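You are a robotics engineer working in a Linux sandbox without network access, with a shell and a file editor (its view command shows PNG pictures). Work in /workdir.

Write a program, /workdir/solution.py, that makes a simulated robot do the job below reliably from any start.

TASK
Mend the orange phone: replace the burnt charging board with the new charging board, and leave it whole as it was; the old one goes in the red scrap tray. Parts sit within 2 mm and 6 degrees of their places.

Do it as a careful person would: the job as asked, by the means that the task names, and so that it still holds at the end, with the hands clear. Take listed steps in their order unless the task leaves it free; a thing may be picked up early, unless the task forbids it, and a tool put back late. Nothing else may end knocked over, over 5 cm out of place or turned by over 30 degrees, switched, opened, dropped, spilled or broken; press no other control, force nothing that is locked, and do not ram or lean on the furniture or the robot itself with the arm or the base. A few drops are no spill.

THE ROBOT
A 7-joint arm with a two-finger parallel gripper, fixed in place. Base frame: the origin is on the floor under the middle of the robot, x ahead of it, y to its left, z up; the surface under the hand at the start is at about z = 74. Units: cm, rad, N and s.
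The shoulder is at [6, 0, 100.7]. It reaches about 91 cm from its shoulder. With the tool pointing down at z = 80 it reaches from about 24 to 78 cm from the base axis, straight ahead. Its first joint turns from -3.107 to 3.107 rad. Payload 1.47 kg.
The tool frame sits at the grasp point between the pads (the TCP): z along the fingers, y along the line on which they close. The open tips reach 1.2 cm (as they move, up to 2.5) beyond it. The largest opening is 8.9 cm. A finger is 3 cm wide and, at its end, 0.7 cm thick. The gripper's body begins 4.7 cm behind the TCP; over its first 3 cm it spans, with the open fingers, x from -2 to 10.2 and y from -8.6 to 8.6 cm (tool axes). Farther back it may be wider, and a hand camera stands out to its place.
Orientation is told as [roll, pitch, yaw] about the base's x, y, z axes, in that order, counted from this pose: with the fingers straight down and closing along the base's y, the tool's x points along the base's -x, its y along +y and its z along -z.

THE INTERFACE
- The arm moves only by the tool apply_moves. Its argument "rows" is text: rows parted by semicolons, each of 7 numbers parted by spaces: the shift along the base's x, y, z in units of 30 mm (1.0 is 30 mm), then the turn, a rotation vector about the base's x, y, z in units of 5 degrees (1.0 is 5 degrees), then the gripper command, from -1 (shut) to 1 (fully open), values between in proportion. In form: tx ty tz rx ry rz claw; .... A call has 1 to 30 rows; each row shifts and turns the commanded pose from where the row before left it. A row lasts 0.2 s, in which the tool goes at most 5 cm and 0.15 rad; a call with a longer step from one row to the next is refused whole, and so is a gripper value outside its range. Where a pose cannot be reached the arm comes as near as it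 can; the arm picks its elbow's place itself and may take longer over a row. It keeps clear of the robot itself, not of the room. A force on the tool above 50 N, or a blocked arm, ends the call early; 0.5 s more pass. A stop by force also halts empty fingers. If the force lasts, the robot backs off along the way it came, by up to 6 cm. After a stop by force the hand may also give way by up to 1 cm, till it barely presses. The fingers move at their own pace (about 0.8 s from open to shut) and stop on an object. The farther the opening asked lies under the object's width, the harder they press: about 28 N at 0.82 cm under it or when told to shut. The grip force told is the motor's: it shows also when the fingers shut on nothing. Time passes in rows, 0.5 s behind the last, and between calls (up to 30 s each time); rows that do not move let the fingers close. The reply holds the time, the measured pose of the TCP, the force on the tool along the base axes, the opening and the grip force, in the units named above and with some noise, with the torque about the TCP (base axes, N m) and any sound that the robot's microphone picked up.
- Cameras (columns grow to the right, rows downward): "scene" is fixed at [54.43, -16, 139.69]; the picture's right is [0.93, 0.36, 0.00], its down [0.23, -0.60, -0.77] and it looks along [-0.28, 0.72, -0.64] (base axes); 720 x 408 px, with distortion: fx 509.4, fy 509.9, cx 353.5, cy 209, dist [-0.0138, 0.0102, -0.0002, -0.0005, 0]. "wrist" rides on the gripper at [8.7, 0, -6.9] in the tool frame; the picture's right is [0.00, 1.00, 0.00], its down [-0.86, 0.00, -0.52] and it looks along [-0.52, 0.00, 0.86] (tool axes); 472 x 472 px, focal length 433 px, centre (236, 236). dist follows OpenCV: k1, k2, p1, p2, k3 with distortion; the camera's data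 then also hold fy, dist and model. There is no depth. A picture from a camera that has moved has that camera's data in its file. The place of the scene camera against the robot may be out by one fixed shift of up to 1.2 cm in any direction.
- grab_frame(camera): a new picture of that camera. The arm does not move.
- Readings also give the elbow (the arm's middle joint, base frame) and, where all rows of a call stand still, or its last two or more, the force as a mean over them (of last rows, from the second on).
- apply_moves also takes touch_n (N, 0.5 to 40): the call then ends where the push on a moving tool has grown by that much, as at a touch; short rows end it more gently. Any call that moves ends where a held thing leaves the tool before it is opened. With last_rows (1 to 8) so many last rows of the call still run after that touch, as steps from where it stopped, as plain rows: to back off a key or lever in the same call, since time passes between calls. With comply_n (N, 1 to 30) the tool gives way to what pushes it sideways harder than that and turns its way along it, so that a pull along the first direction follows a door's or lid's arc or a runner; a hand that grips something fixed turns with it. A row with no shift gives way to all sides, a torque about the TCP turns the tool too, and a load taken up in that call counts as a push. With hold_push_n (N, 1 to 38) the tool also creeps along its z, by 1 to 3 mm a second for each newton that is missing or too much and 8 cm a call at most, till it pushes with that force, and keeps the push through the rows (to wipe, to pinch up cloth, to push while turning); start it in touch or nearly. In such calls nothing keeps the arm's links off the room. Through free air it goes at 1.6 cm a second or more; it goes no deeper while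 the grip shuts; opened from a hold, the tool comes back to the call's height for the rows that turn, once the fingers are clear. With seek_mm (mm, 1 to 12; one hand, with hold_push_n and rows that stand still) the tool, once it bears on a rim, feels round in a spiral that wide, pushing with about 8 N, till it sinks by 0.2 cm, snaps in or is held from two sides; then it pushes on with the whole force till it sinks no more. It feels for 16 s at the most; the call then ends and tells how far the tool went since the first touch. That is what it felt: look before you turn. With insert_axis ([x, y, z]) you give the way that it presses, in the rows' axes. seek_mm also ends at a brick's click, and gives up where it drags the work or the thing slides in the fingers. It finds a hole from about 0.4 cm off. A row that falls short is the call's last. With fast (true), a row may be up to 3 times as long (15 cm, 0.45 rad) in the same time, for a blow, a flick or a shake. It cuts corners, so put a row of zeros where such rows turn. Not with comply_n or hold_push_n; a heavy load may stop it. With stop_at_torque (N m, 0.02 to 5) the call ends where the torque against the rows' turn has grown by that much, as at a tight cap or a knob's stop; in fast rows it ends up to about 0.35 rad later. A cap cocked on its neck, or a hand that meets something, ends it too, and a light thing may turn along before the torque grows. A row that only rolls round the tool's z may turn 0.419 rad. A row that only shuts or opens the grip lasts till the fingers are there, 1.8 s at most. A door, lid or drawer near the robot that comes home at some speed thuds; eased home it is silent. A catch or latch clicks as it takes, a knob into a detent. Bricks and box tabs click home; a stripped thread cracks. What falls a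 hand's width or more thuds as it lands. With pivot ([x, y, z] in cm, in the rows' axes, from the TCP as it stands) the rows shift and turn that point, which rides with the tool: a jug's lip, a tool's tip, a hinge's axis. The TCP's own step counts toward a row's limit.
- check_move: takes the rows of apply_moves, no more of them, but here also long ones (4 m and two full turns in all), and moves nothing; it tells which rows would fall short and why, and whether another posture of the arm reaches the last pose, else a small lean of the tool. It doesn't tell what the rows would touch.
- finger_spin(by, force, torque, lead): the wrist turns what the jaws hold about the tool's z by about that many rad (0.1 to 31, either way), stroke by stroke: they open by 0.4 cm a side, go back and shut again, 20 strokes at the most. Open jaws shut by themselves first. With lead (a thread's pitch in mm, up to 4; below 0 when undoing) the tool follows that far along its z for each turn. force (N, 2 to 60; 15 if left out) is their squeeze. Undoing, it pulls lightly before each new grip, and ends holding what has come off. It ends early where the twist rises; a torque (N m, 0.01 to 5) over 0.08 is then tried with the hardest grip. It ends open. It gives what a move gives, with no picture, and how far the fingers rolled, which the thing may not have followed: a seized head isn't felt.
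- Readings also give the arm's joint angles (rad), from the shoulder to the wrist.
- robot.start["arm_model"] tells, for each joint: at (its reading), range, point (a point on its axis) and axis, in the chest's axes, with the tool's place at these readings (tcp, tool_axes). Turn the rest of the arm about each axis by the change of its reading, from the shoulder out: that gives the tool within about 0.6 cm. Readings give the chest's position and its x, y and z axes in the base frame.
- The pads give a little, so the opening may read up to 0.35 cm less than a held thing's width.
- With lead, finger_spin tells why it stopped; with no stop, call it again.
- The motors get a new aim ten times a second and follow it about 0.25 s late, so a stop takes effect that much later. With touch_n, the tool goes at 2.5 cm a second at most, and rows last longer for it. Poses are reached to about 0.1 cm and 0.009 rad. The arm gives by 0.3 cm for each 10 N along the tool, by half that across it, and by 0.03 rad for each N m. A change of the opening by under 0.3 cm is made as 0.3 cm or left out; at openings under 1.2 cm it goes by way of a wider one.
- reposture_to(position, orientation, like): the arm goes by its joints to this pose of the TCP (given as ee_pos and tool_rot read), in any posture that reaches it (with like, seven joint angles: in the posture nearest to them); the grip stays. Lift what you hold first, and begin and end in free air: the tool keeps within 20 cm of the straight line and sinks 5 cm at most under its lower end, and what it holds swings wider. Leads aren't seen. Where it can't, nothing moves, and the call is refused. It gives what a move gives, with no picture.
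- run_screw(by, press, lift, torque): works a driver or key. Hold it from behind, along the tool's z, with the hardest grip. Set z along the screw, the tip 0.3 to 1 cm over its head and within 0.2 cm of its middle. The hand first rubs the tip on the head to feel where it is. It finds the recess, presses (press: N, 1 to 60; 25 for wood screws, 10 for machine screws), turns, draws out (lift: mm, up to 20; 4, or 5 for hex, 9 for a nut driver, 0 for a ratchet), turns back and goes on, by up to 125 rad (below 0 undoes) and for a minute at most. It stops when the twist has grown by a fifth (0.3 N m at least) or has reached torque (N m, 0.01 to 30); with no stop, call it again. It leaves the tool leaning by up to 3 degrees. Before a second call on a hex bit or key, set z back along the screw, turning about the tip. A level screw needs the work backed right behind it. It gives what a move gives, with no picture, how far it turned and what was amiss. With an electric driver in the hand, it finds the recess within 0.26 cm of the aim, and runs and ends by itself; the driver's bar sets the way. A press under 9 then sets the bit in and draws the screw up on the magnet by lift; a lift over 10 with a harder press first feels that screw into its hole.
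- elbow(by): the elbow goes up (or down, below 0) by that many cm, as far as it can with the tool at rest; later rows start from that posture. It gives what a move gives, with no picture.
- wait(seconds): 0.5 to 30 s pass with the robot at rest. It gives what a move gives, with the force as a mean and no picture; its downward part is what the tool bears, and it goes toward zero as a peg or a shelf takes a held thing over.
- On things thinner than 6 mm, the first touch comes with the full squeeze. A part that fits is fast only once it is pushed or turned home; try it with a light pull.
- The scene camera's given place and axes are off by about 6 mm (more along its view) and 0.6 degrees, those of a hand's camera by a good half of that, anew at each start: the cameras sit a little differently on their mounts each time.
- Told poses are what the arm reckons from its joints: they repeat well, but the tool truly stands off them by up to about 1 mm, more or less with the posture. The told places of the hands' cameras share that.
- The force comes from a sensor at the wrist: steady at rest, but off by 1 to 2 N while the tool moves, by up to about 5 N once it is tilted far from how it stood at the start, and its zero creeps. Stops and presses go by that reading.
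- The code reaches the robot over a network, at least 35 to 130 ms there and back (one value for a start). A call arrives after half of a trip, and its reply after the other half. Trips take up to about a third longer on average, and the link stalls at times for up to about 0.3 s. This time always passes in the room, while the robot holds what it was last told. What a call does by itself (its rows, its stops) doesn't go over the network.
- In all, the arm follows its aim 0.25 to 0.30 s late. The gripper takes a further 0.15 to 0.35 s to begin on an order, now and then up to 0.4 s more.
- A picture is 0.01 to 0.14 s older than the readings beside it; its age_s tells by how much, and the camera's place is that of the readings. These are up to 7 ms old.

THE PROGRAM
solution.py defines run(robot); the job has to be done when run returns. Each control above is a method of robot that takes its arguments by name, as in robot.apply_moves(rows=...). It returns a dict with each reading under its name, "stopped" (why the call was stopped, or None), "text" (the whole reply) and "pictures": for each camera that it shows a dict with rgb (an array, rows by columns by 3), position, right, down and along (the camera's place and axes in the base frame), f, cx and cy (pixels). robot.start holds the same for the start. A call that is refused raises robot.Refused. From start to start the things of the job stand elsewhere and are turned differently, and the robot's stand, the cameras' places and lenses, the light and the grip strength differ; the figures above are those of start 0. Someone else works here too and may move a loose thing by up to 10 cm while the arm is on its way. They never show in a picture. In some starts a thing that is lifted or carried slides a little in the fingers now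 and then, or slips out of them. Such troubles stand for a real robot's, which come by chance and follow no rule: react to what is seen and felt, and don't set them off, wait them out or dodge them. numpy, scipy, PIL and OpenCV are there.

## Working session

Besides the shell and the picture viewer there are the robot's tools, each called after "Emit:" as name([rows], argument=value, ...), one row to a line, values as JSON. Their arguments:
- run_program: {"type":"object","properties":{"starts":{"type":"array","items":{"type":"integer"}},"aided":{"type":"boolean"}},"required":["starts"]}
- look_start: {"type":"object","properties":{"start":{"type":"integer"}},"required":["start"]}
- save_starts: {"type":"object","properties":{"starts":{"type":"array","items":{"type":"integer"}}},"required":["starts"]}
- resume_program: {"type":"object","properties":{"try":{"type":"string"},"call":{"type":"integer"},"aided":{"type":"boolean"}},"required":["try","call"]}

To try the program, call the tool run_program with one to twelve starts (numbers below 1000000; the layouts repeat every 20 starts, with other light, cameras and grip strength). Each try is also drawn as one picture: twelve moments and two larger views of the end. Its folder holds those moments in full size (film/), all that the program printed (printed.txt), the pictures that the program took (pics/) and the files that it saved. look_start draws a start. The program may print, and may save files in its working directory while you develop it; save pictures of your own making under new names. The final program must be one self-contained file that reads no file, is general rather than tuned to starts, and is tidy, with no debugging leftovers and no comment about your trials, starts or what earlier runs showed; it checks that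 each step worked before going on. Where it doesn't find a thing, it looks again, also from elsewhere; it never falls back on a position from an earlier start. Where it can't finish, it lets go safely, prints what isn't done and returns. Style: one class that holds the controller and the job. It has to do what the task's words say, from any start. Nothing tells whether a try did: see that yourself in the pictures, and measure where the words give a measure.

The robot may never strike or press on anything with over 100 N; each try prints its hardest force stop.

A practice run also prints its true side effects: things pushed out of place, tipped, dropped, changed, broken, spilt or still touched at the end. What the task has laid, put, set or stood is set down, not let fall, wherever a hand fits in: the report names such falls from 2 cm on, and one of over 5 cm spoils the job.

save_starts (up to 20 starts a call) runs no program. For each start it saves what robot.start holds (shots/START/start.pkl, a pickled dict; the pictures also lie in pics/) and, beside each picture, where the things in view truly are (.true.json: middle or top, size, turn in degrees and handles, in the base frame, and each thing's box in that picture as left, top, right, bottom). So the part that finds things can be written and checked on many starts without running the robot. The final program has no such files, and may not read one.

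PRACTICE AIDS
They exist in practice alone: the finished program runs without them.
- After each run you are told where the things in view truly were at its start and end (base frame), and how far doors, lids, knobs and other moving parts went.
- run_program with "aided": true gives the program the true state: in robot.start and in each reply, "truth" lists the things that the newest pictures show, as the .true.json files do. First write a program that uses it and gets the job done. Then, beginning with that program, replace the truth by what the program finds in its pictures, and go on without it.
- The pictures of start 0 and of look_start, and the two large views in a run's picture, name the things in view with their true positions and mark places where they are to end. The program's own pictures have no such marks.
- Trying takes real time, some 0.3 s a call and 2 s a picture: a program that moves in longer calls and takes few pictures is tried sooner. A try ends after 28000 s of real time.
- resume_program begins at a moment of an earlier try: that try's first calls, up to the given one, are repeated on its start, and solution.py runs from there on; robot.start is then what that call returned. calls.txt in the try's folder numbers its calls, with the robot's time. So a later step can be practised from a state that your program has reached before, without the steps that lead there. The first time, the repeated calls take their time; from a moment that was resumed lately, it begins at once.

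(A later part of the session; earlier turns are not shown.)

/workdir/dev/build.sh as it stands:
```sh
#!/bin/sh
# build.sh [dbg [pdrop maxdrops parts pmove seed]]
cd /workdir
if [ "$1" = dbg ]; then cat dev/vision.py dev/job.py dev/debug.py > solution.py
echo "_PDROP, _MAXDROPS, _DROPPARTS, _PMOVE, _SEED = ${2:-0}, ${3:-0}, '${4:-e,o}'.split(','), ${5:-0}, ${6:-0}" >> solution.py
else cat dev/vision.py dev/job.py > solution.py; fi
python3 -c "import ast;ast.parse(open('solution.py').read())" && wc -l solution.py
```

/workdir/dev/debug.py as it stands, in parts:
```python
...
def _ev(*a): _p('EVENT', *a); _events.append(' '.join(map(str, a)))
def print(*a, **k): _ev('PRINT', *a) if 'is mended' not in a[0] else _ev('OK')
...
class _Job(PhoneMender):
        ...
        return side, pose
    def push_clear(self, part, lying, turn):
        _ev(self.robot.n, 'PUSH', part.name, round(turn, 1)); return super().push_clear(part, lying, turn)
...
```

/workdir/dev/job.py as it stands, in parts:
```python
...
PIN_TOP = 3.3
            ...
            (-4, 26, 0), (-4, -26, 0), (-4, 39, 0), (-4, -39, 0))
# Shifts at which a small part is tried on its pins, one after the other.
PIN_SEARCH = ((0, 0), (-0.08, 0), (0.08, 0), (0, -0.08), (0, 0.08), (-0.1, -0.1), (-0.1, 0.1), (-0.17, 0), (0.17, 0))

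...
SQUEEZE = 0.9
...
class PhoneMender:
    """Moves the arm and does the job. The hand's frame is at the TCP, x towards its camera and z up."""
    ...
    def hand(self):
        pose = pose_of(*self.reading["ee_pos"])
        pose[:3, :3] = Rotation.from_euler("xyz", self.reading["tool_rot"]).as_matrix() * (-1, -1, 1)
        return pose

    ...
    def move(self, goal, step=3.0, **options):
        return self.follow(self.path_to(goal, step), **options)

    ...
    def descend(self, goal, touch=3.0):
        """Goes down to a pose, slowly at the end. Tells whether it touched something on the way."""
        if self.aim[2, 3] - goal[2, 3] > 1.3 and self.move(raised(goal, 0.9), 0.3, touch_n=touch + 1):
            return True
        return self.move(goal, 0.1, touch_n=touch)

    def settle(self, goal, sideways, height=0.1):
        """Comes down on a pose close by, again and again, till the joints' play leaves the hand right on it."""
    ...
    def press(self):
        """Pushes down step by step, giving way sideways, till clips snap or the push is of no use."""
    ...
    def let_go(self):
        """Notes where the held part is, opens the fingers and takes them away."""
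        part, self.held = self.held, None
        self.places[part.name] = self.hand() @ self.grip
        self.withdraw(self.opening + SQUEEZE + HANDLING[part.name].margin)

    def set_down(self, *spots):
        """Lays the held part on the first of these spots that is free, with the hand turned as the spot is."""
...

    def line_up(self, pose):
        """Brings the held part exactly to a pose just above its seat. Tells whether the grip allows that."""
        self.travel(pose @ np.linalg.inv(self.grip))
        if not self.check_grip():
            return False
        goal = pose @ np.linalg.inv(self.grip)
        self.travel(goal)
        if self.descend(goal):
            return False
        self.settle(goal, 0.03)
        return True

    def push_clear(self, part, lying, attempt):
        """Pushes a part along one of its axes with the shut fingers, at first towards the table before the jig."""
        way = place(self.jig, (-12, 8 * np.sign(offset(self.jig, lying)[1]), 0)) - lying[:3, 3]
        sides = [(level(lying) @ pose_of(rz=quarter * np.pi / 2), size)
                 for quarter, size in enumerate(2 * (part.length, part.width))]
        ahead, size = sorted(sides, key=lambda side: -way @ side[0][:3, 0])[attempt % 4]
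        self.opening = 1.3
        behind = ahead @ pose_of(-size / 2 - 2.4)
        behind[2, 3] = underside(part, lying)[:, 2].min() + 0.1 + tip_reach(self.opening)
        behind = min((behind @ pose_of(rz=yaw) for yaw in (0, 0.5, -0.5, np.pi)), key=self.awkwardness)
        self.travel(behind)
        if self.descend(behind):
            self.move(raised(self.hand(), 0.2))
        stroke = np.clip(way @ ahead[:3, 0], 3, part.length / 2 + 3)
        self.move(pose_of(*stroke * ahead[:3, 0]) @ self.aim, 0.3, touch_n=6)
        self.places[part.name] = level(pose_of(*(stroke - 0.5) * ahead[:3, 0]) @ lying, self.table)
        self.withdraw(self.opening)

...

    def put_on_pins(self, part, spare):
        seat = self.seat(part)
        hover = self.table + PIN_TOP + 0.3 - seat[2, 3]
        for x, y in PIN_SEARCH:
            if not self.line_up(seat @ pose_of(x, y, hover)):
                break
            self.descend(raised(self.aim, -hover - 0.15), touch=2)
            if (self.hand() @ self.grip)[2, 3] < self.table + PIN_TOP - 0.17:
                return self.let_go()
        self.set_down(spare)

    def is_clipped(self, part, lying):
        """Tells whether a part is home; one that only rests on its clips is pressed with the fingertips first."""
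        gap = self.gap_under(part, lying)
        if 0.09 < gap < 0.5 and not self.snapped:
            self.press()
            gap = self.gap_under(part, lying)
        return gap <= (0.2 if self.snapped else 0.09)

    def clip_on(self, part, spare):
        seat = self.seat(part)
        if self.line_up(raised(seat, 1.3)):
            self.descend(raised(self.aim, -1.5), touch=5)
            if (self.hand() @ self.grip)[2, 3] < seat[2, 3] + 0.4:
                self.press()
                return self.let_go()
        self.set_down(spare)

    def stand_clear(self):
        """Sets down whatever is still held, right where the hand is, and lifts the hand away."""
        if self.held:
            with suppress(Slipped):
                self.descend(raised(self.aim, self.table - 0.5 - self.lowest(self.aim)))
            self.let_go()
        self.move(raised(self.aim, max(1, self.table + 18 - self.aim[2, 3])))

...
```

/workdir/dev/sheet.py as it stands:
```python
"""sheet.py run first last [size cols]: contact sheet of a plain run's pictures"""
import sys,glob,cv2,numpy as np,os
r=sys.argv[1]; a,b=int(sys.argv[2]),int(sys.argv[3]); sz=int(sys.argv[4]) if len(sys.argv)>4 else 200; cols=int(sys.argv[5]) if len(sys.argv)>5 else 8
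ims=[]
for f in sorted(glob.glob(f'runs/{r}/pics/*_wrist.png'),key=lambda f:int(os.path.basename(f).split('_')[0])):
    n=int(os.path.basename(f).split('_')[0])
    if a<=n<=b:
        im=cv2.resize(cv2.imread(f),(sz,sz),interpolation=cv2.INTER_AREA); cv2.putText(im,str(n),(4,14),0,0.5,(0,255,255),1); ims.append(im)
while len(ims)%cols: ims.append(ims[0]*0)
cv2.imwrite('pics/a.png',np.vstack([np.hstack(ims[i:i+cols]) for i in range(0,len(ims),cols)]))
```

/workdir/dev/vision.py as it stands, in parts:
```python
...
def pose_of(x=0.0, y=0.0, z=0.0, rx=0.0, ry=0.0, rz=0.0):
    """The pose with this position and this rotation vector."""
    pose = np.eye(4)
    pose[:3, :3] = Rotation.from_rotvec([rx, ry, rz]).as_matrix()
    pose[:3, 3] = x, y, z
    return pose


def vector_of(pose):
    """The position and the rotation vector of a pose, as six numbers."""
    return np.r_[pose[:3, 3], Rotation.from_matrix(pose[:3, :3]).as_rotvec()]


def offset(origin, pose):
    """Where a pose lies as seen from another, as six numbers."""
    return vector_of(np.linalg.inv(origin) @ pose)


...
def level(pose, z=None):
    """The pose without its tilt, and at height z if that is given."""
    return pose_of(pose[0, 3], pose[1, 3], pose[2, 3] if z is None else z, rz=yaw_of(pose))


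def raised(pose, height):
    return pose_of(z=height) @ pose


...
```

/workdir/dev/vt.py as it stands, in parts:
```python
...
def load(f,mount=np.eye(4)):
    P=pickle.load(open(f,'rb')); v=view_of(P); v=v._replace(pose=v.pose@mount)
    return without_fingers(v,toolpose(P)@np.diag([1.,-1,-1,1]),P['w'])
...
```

View /workdir/runs/037_start500002/film.png

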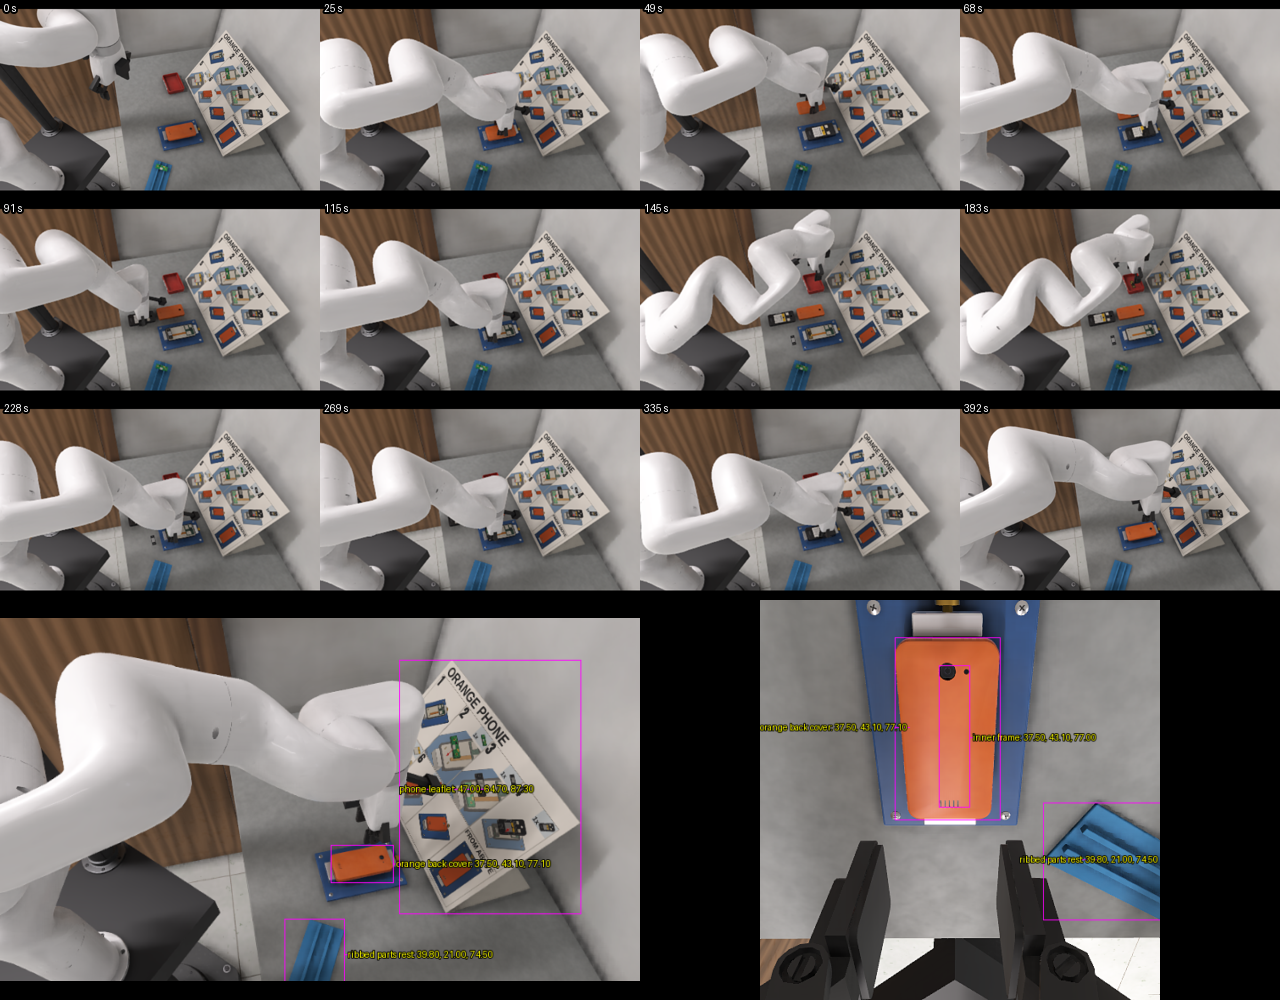

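```bash
cd /workdir && ls runs/037_start500002 runs/037_start500002/film && ls runs/037_start500002/pics | head -100 | tr '\n' ' ' && head -5 runs/037_start500002/calls.txt | cut -c1-250; cat runs/037_start500009/printed.txt
```

```text
runs/037_start500002:
calls.txt
film
film.png
pics
printed.txt
solution.py

runs/037_start500002/film:
00_0s.png
01_25s.png
02_49s.png
03_68s.png
04_91s.png
05_115s.png
06_145s.png
07_183s.png
08_228s.png
09_269s.png
10_335s.png
11_392s.png
000_scene.json 000_scene.png 000_wrist.json 000_wrist.png 005_wrist.json 005_wrist.png 007_wrist.json 007_wrist.png 010_wrist.json 010_wrist.png 012_wrist.json 012_wrist.png 015_wrist.json 015_wrist.png 022_wrist.json 022_wrist.png 025_wrist.json 025_wrist.png 027_wrist.json 027_wrist.png 048_wrist.json 048_wrist.png 050_wrist.json 050_wrist.png 052_wrist.json 052_wrist.png 055_wrist.json 055_wrist.png 057_wrist.json 057_wrist.png 076_wrist.json 076_wrist.png 078_wrist.json 078_wrist.png 080_wrist.json 080_wrist.png 083_wrist.json 083_wrist.png 085_wrist.json 085_wrist.png 103_wrist.json 103_wrist.png 105_wrist.json 105_wrist.png 107_wrist.json 107_wrist.png 110_wrist.json 110_wrist.png 112_wrist.json 112_wrist.png 114_wrist.json 114_wrist.png 117_wrist.json 117_wrist.png 119_wrist.json 119_wrist.png 137_wrist.json 137_wrist.png 140_wrist.json 140_wrist.png 142_wrist.json 142_wrist.png 144_wrist.json 144_wrist.png 147_wrist.json 147_wrist.png 149_wrist.json 149_wrist.png 151_wrist.json 151_wrist.png 153_wrist.json 153_wrist.png 166_wrist.json 166_wrist.png 175_wrist.json 175_wrist.png 177_wrist.json 177_wrist.png 184_wrist.json 184_wrist.png 186_wrist.json 186_wrist.png 197_wrist.json 197_wrist.png 210_wrist.json 210_wrist.png 212_wrist.json 212_wrist.png 219_wrist.json 219_wrist.png 221_wrist.json 221_wrist.png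 231_wrist.json 231_wrist.png 252_wrist.json 252_wrist.png 254_wrist.json 254_wrist.png 261_wrist.json 261_wrist.png 1 0.8 s apply_moves
2 5.9 s apply_moves
3 7.4 s apply_moves
4 7.5 s grab_frame
5 8.9 s apply_moves
The phone is mended; the burnt board is in the tray.
```

```bash
cd /workdir && cat > dev/verify.py <<'E'
"""verify.py RUNPREFIX...: per run the last close views of tray, board, speaker, frame, cover"""
import sys,glob,json,os,cv2,numpy as np
rows=[]
for r in sys.argv[1:]:
    fs=sorted(glob.glob(f'runs/{r}/pics/*_wrist.png'),key=lambda f:int(os.path.basename(f).split('_')[0]))
    print(r,len(fs),end='; ')
    rows.append((r,fs))
import importlib.util
J=json.load(open(rows[0][1][5].replace('.png','.json'))); print(J)
E
python3 dev/verify.py 037_start500002; python3 dev/sheet.py 037_start500002 100 262 160 8
```

```text
037_start500002 53; {'position': [40.56, 47.44, 92.85], 'right': [0.7068, -0.7074, 0.0031], 'down': [-0.6075, -0.6047, 0.5151], 'along': [-0.3626, -0.3659, -0.8571], 'f': 432.7, 'cx': 236.0, 'cy': 236.0, 'age_s': 0.02}
```

View /workdir/pics/a.png

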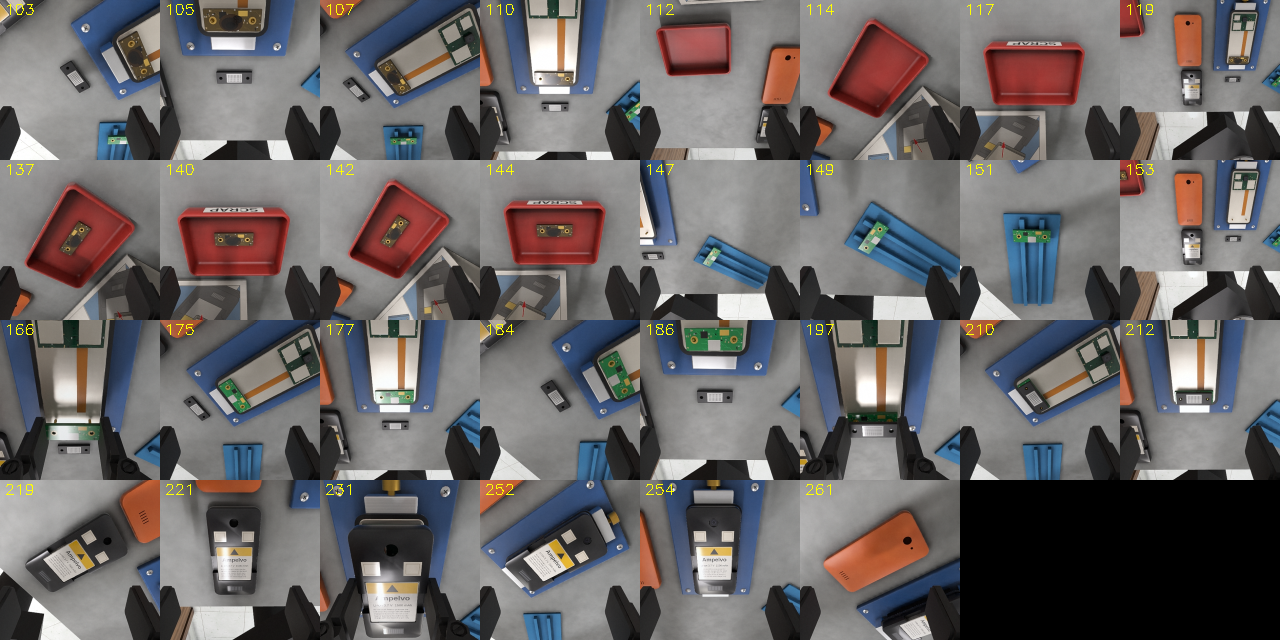

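```bash
cd /workdir && python3 dev/sheet.py 037_start500008 130 230 128 10 && cp pics/a.png pics/b1.png && python3 dev/sheet.py 037_start500010 130 230 128 10 && cp pics/a.png pics/b2.png && python3 -c "
import cv2,numpy as np
cv2.imwrite('pics/b.png',np.vstack([cv2.imread('pics/b1.png'),cv2.imread('pics/b2.png')]))" && python3 dev/sheet.py 037_start500009 20 500 128 11
```

```text
(no output)
```

View /workdir/pics/b.png

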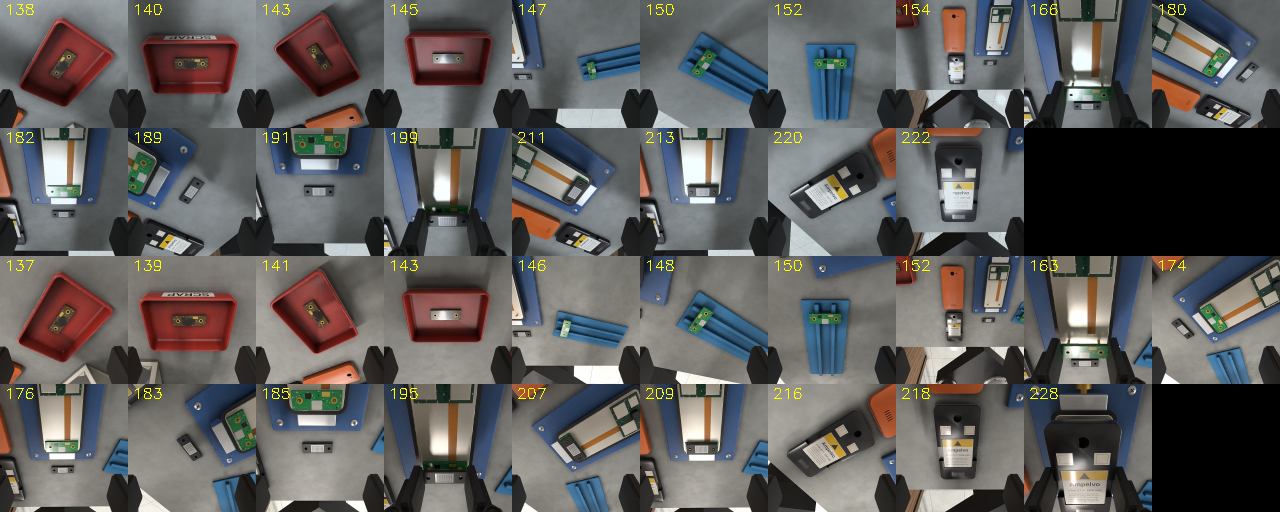

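View /workdir/pics/a.png

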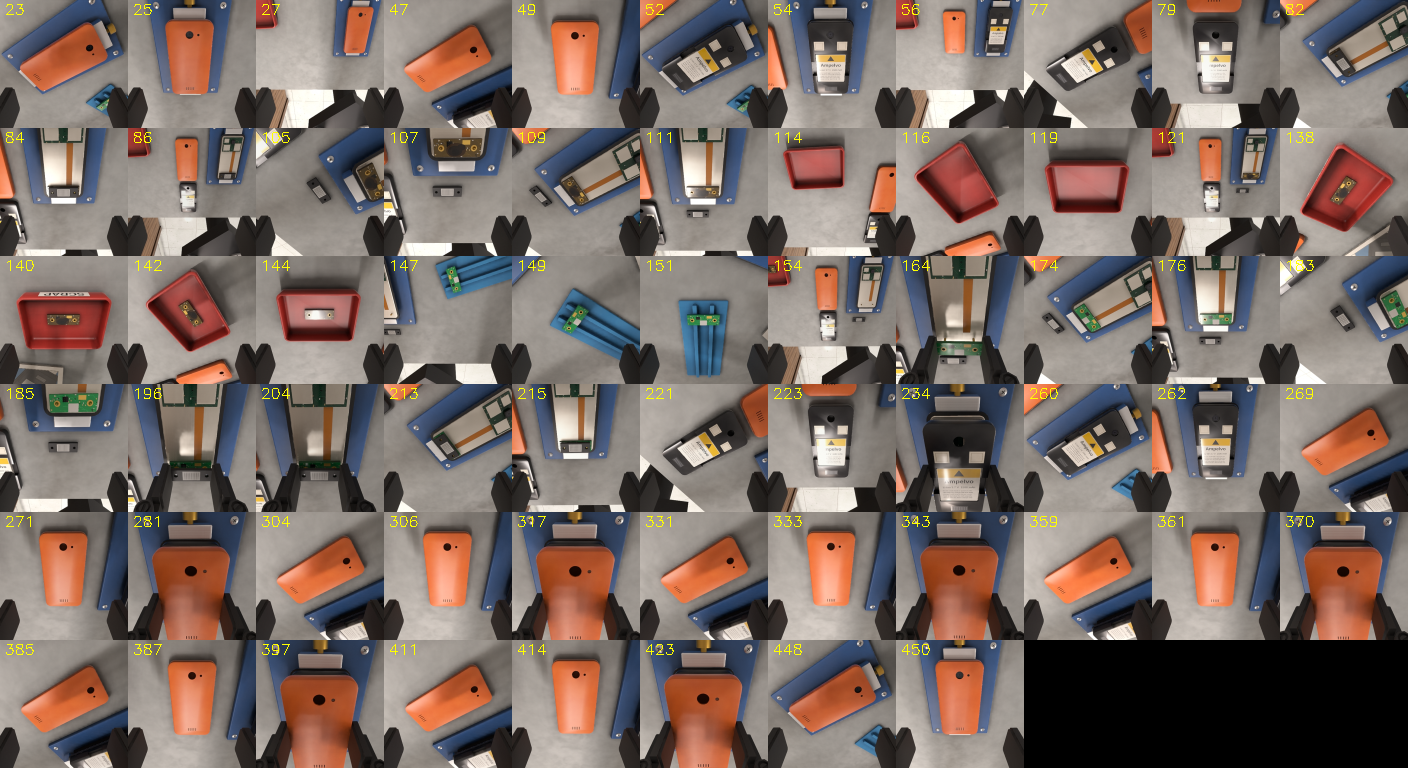

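```bash
cd /workdir && cp solution.py dev/solution_v5_plain.py && sed -n 235,400p runs/037_start500009/calls.txt | tr '\n' ';' | sed 's/ s apply_moves//g' | cut -c1-3000; dev/build.sh dbg
```

```text
235 366.2;236 368.8;237 369.9;238 372.5;239 373.8;240 377.6;241 379.5;242 379.6 s grab_frame;243 380.4;244 381.3;245 383.3;246 384.4;247 385.4;248 386.4;249 387.5;250 388.5;251 389.6;252 390.6;253 391.7;254 392.7;255 393.8;256 395.2;257 396.0;258 398.0;259 401.5;260 404.2;261 405.5;262 407.6;263 409.8;264 409.9 s grab_frame;265 412.2;266 412.3 s grab_frame;267 413.7;268 416.8;269 419.4;270 420.5;271 423.1;272 424.2;273 425.6;274 429.4;275 431.3;276 431.4 s grab_frame;277 432.3;278 433.1;279 435.1;280 436.2;281 437.6;282 438.4;283 440.4;284 443.8;285 446.6;286 447.8;287 449.7;288 451.9;289 452.0 s grab_frame;290 454.3;291 454.4 s grab_frame;292 455.8;293 458.8;294 461.5;295 462.5;296 465.2;297 466.6;298 470.5;299 472.3;300 472.4 s grab_frame;301 473.3;302 474.1;303 476.2;304 477.2;305 478.4;306 479.5;307 481.1;308 481.9;309 483.8;310 487.2;311 490.1;312 491.5;313 493.4;314 495.6;315 495.7 s grab_frame;316 498.0;317 498.1 s grab_frame;318 499.5;319 502.5;320 505.2;321 506.2;322 508.9;323 510.1;324 514.0;325 515.8;326 515.9 s grab_frame;327 516.8;328 517.6;329 519.7;330 520.7;331 521.8;332 523.3;333 524.1;334 526.0;335 529.4;336 532.3;337 533.8;338 535.6;339 537.8;340 537.9 s grab_frame;341 540.2;342 540.3 s grab_frame;343 541.7;344 544.8;345 547.4;346 548.5;347 551.1;348 552.4;349 556.2;350 558.0;351 558.1 s grab_frame;352 559.0;353 560.1;354 562.1;355 563.2;356 564.2;357 566.1;358 567.0;359 568.8;360 572.3;361 574.5;362 575.8;363 577.6;364 579.9;365 580.0 s grab_frame;366 582.2;367 582.5 s grab_frame;368 583.9;369 586.9;370 589.7;371 590.8;372 593.4;373 594.6;374 598.5;375 600.3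;376 600.5 s grab_frame;377 601.3;378 602.2;379 604.2;380 605.3;381 606.3;382 607.5;383 608.5;384 609.7;385 612.6;386 613.4;387 614.3;388 615.1;389 615.9;390 616.8;391 617.7;392 618.5;393 619.4;394 620.2;395 621.1;396 621.9;397 623.1;398 624.6;399 626.8;400 626.9 s grab_frame;
1169 solution.py
```

Emit:
run_program(starts=[500009], aided=true)

```text
start 500009: the program ran to its end; ended at 508 s after 326 calls; force stops 0; side effects: none; picture: runs/038_start500009/film.png
truly, at the start (base frame, cm): new charging board middle [45.2, 37.8, 75.3], turned 64.0 degrees; orange back cover middle [33.9, 46.7, 77.1], turned -45.0 degrees; mend scrap top [18.0, 68.9, 74.4], turned -42.0 degrees; red scrap tray middle [18.0, 68.9, 75.2], turned -42.0 degrees
truly, at the end (base frame, cm): 
104 STOP travel<set_down<lay_in_tray<flip<work_through burnt [23.2, 58.53, 80.06] row 15 SLIP t | 132 STOP travel<set_down<lay_in_tray<flip<work_through burnt [22.77, 59.09, 79.9] row 5 SLIP th | 148 BACK burnt [-0.5 17.6  0. ] | 148 TILTED burnt 180 [-0.5 17.6  0. ] | 172 BACK burnt [ 4.4 26.9  0.4] | OK
END baILbububuNLIba tries 10 felt [-0.08, 0.03, 0.01, 0.02, -0.01]
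```

```bash
cd /workdir && cat dev/resume.py && cat > solution.py <<'E'
def run(robot):
    print(robot.start['ee_pos'], robot.start['tool_rot'], robot.start['contact_force'], robot.start['stopped'], robot.start['grip_width'])
    o = robot.grab_frame(camera='wrist')
    for t in o['truth']: print(t)
E
```

```text
"""resume.py run call first last: append the job's state at a picture call"""
import sys,pickle
P=pickle.load(open(f'runs/{sys.argv[1]}/p{int(sys.argv[2]):03d}.pkl','rb'))
S=dict(mount=P['mount'].tolist(),jig=P['jig'].tolist(),table=float(P['table']),places={k:v.tolist() for k,v in P['places'].items()},first=int(sys.argv[3]),last=int(sys.argv[4]))
open('solution.py','a').write(f'_STATE = {S!r}\n')
```

Emit:
resume_program(try="037_start500009", call=256, aided=true)

```text
start 500009: the program ran to its end; ended at 395 s after 1 calls; force stops 0; side effects: mend cover is still touched; picture: runs/039_start500009/film.png
truly, at the start (base frame, cm): new charging board middle [45.2, 37.8, 75.3], turned 64.0 degrees; orange back cover middle [33.9, 46.7, 77.1], turned -45.0 degrees; mend scrap top [18.0, 68.9, 74.4], turned -42.0 degrees; red scrap tray middle [18.0, 68.9, 75.2], turned -42.0 degrees
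truly, at the end (base frame, cm): inner frame middle [33.9, 46.7, 77.0], turned -45.0 degrees; orange back cover middle [33.9, 46.7, 78.0], turned -45.0 degrees; burnt charging board middle [18.1, 68.9, 74.6], turned 138.0 degrees; mend scrap top [18.0, 68.9, 74.4], turned -42.0 degrees; ribbed parts rest middle [50.6, 35.2, 74.5], turned -26.0 degrees; phone leaflet middle [46.3, 67.2, 87.3], turned -50.0 degrees; red scrap tray middle [18.0, 68.9, 75.2], turned -42.0 degrees
[33.99, 46.7, 79.69] [0.002, -0.003, -2.358] [0.3, -0.3, 0.4] stopped in row 4: the force on the tool changed by as much as was asked; the commanded pose now lies on the row's line, as far along as the tool got 5.95
{'name': 'new charging board', 'centre': [30.7, 43.4, 76.8], 'size': [4.6, 1.7, 0.3], 'yaw': -44.0, 'tilt': 0, 'foot_top_z': [76.6, 77.0]}
{'name': 'inner frame', 'centre': [33.9, 46.7, 77.0], 'size': [5.6, 11.6, 0.9], 'yaw': -45.0, 'tilt': 0, 'foot_top_z': [76.6, 77.5]}
{'name': 'orange back cover', 'centre': [33.9, 46.7, 78.0], 'size': [5.9, 11.9, 1.1], 'yaw': -45.0, 'tilt': 0, 'foot_top_z': [77.4, 78.5]}
{'name': 'mend scrap', 'top': [18.0, 68.9, 74.4], 'size': [10.4, 7.4], 'yaw': -42.0}
{'name': 'ribbed parts rest', 'centre': [50.6, 35.2, 74.5], 'size': [17.0, 7.0, 1.1], 'yaw': -26.0, 'tilt': 0, 'foot_top_z': [74.0, 75.1]}
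{'name': 'phone leaflet', 'centre': [46.3, 67.2, 87.3], 'size': [42.0, 19.3, 26.5], 'yaw': -50.0, 'tilt': 0, 'foot_top_z': [74.0, 100.5]}
{'name': 'red scrap tray', 'centre': [18.0, 68.9, 75.2], 'size': [11.0, 8.0, 2.5], 'yaw': -42.0, 'tilt': 0, 'foot_top_z': [74.0, 76.5]}
```

```bash
cd /workdir && cat dev/vision.py dev/job.py > solution.py && cat >> solution.py <<'E'

def run(robot):
    j = PhoneMender(robot)
    j.opening = 5.9 - SQUEEZE
    base = level(j.hand())
    print('hand', vector_of(base).round(3))
    top = raised(base, 0.4)
    j.move(top)
    for dx, dy, dz in [(0,0,0),(.05,0,0),(-.05,0,0),(0,.05,0),(0,-.05,0),(.1,0,0),(-.1,0,0),(0,.1,0),(0,-.1,0),(.15,0,0),(-.15,0,0),(0,.15,0),(0,-.15,0),(0,0,.01),(0,0,-.01)]:
        g = top @ pose_of(dx, dy, rz=dz)
        j.settle(g, 0.02)
        m = offset(top, j.hand())
        t = j.descend(raised(g, -1.1), touch=5)
        print(dx, dy, dz, 'at', m[[0,1,5]].round(3), 'touch', t, 'sank', round(top[2,3] - j.hand()[2,3], 2), offset(top, j.hand())[[0,1,5]].round(3), j.reading['contact_force'])
        j.move(g)
E
```

```text
(no output)
```

Emit:
resume_program(try="037_start500009", call=256, aided=false)

```text
start 500009: the program ran to its end; ended at 511 s after 96 calls; force stops 0; side effects: mend cover is still touched; picture: runs/040_start500009/film.png
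truly, at the start (base frame, cm): new charging board middle [45.2, 37.8, 75.3], turned 64.0 degrees; orange back cover middle [33.9, 46.7, 77.1], turned -45.0 degrees; mend scrap top [18.0, 68.9, 74.4], turned -42.0 degrees; red scrap tray middle [18.0, 68.9, 75.2], turned -42.0 degrees
truly, at the end (base frame, cm): inner frame middle [33.9, 46.7, 77.0], turned -45.0 degrees; orange back cover middle [33.9, 46.7, 78.4], turned -45.0 degrees; burnt charging board middle [18.1, 68.9, 74.6], turned 138.0 degrees; mend scrap top [18.0, 68.9, 74.4], turned -42.0 degrees; ribbed parts rest middle [50.6, 35.2, 74.5], turned -26.0 degrees; phone leaflet middle [46.3, 67.2, 87.3], turned -50.0 degrees; red scrap tray middle [18.0, 68.9, 75.2], turned -42.0 degrees
hand [33.99  46.7   79.69   0.     0.     0.784]
0 0 0 at [ 0.014  0.014 -0.   ] touch True sank 0.49 [-0.007 -0.035 -0.002] [-0.5, -1.0, -0.1]
0.05 0 0 at [ 0.057 -0.014 -0.002] touch True sank 0.4 [ 0.078 -0.021  0.002] [0.1, -0.5, 0.6]
-0.05 0 0 at [-0.064  0.007  0.002] touch False sank 1.14 [-0.049 -0.035  0.002] [0.0, -0.2, 0.1]
0 0.05 0 at [-0.007  0.049  0.002] touch True sank 0.41 [-0.021  0.007 -0.   ] [0.5, -0.2, 0.5]
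0 -0.05 0 at [-0.056 -0.085 -0.   ] touch True sank 0.41 [-0.028 -0.057 -0.001] [0.0, -0.3, 0.7]
0.1 0 0 at [ 0.113 -0.014 -0.   ] touch True sank 0.39 [ 0.127  0.    -0.   ] [0.3, -0.6, 0.5]
-0.1 0 0 at [-0.085 -0.     0.   ] touch False sank 1.1 [-0.049 -0.007  0.   ] [0.1, -0.2, 0.2]
0 0.1 0 at [0.007 0.092 0.   ] touch True sank 0.37 [ 0.035  0.12  -0.001] [0.0, -0.2, 1.0]
0 -0.1 0 at [ 0.014 -0.113 -0.001] touch True sank 0.49 [-0.014 -0.057 -0.002] [-0.1, -0.4, 0.0]
0.15 0 0 at [ 0.134 -0.007  0.007] touch True sank 0.4 [ 0.184 -0.028  0.007] [0.3, -0.1, 0.8]
-0.15 0 0 at [-0.141 -0.     0.003] touch False sank 1.0 [-0.085 -0.014  0.   ] [2.2, 0.6, 0.3]
0 0.15 0 at [-0.014  0.156 -0.   ] touch True sank 0.39 [ 0.014  0.141 -0.   ] [0.3, -0.2, 0.3]
0 -0.15 0 at [ 0.014 -0.141 -0.   ] touch True sank 0.38 [ 0.021 -0.134 -0.   ] [-0.2, -0.3, 0.9]
0 0 0.01 at [-0.014 -0.     0.009] touch True sank 0.4 [ 0.007 -0.035  0.009] [-0.1, -0.4, 0.7]
0 0 -0.01 at [ 0.     0.    -0.009] touch False sank 1.07 [-0.028 -0.    -0.009] [-0.1, -0.5, -0.1]
```

```bash
cd /workdir && python3 - <<'E'
p='dev/job.py'; s=open(p).read()
old=s[s.index("    def put_on_pins(self"):s.index("    def is_clipped(self")]
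new='''    def put_on_pins(self, part, spare):
        pin_top = self.table + PIN_TOP - self.seat(part)[2, 3]
        if self.lower_into_seat(part, pin_top + 0.3, pin_top - 0.17, touch=2):
            self.let_go()
        else:
            self.set_down(spare)

'''
s=s.replace(old,new)
old=s[s.index("    def clip_on(self"):s.index("    def stand_clear(self")]
new='''    def clip_on(self, part, spare):
        if self.lower_into_seat(part, 1.3, 0.4, touch=5):
            self.press()
            self.let_go()
        else:
            self.set_down(spare)

'''
s=s.replace(old,new)
old="    def push_clear(self"
new='''    def lower_into_seat(self, part, hover, gap, touch):
        """Lowers the held part from a height over its seat, shifted a little each time, till it sinks below a gap."""
        seat = self.seat(part)
        for x, y in SEAT_SEARCH:
            if not self.line_up(seat @ pose_of(x, y, hover)):
                break
            self.descend(raised(self.aim, -hover - 0.18), touch)
            if (self.hand() @ self.grip)[2, 3] < seat[2, 3] + gap:
                return True
        return False

    def push_clear(self'''
s=s.replace(old,new)
s=s.replace("# Shifts at which a small part is tried on its pins, one after the other.\nPIN_SEARCH =","# Shifts at which a part is tried on its seat, one after the other.\nSEAT_SEARCH =")
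open(p,'w').write(s)
E
awk 'length>120{print FILENAME": "FNR": "length}' dev/vision.py dev/job.py; grep -n "SEARCH" dev/*.py | grep -v _v[0-9]; dev/build.sh
python3 dev/sheet.py 037_start500001 20 500 128 11 && cp pics/a.png pics/b1.png && python3 dev/sheet.py 037_start500004 20 500 128 11 && cp pics/a.png pics/b2.png
```

```text
dev/job.py:29:SEAT_SEARCH = ((0, 0), (-0.08, 0), (0.08, 0), (0, -0.08), (0, 0.08), (-0.1, -0.1), (-0.1, 0.1), (-0.17, 0), (0.17, 0))
dev/job.py:415:        for x, y in SEAT_SEARCH:
1027 solution.py
```

View /workdir/pics/b1.png

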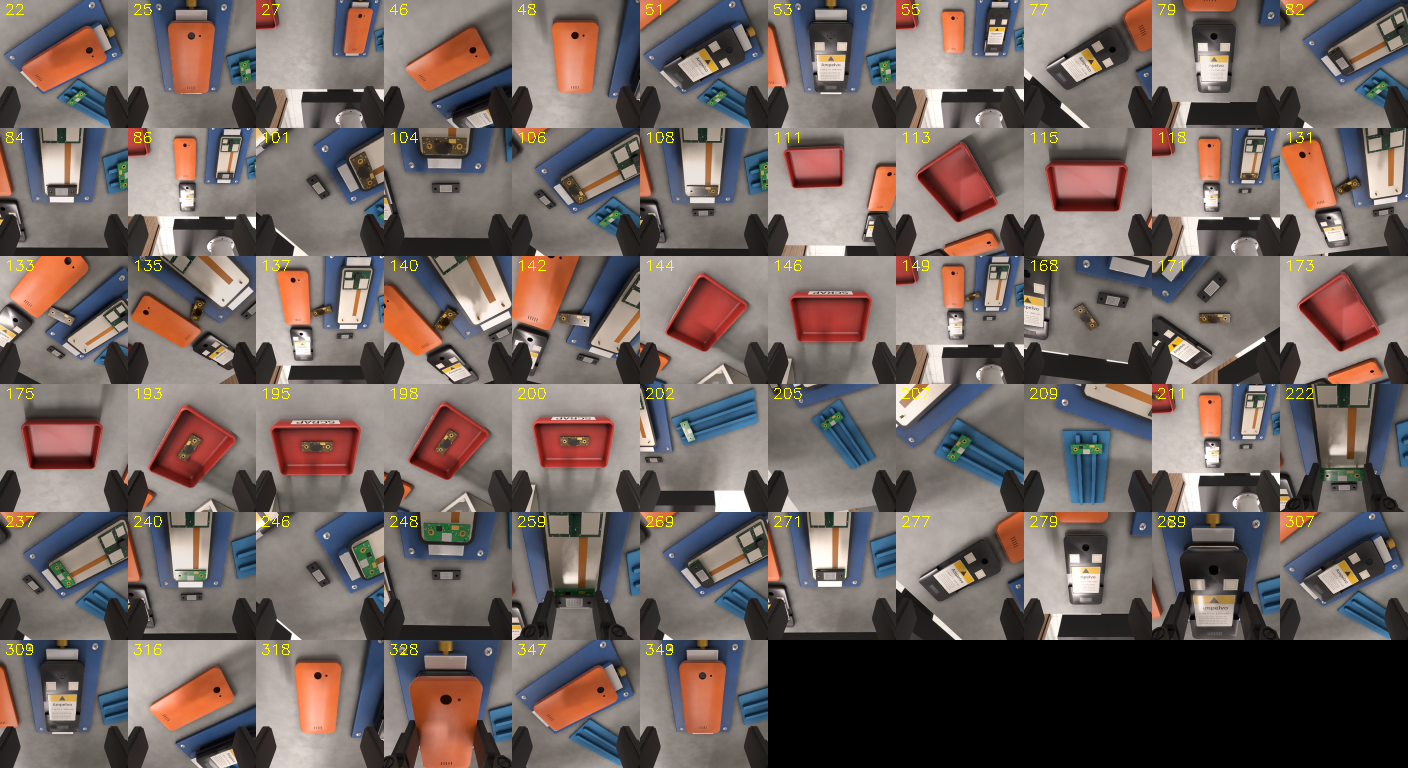

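View /workdir/pics/b2.png

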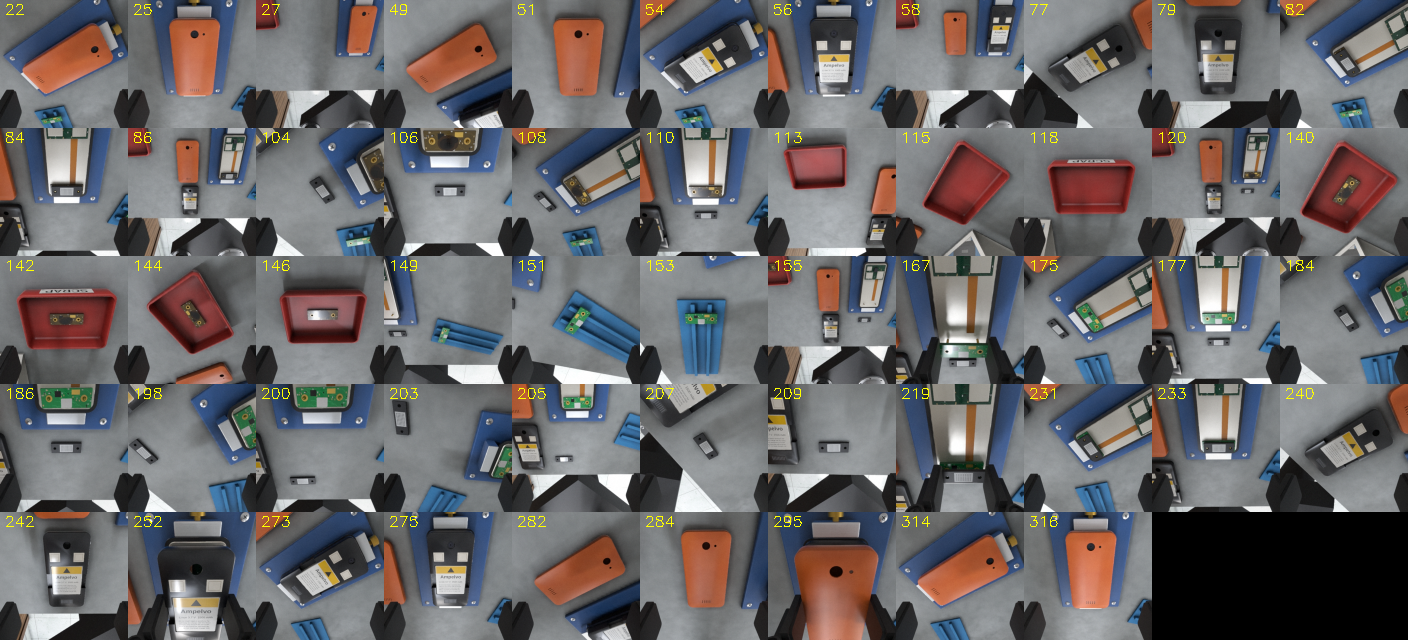

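```bash
cd /workdir && cp dev/job.py dev/job_v6.py && cp solution.py dev/solution_v6_plain.py && python3 - <<'E'
p='dev/debug.py'; s=open(p).read()
s=s.replace("    def push_clear(self, part, lying, turn):","""    def line_up(self, pose):
        o = offset(self.seat(self.held), pose); ok = super().line_up(pose)
        if np.abs(o[:2]).max() > 0.01 or not ok: _ev('LINEUP', self.held.name[:5], o[:2].round(2), ok)
        return ok
    def push_clear(self, part, lying, turn):""")
open(p,'w').write(s)
E
dev/build.sh dbg 0.35 3 e,o 0.1 3
```

```text
1178 solution.py
```

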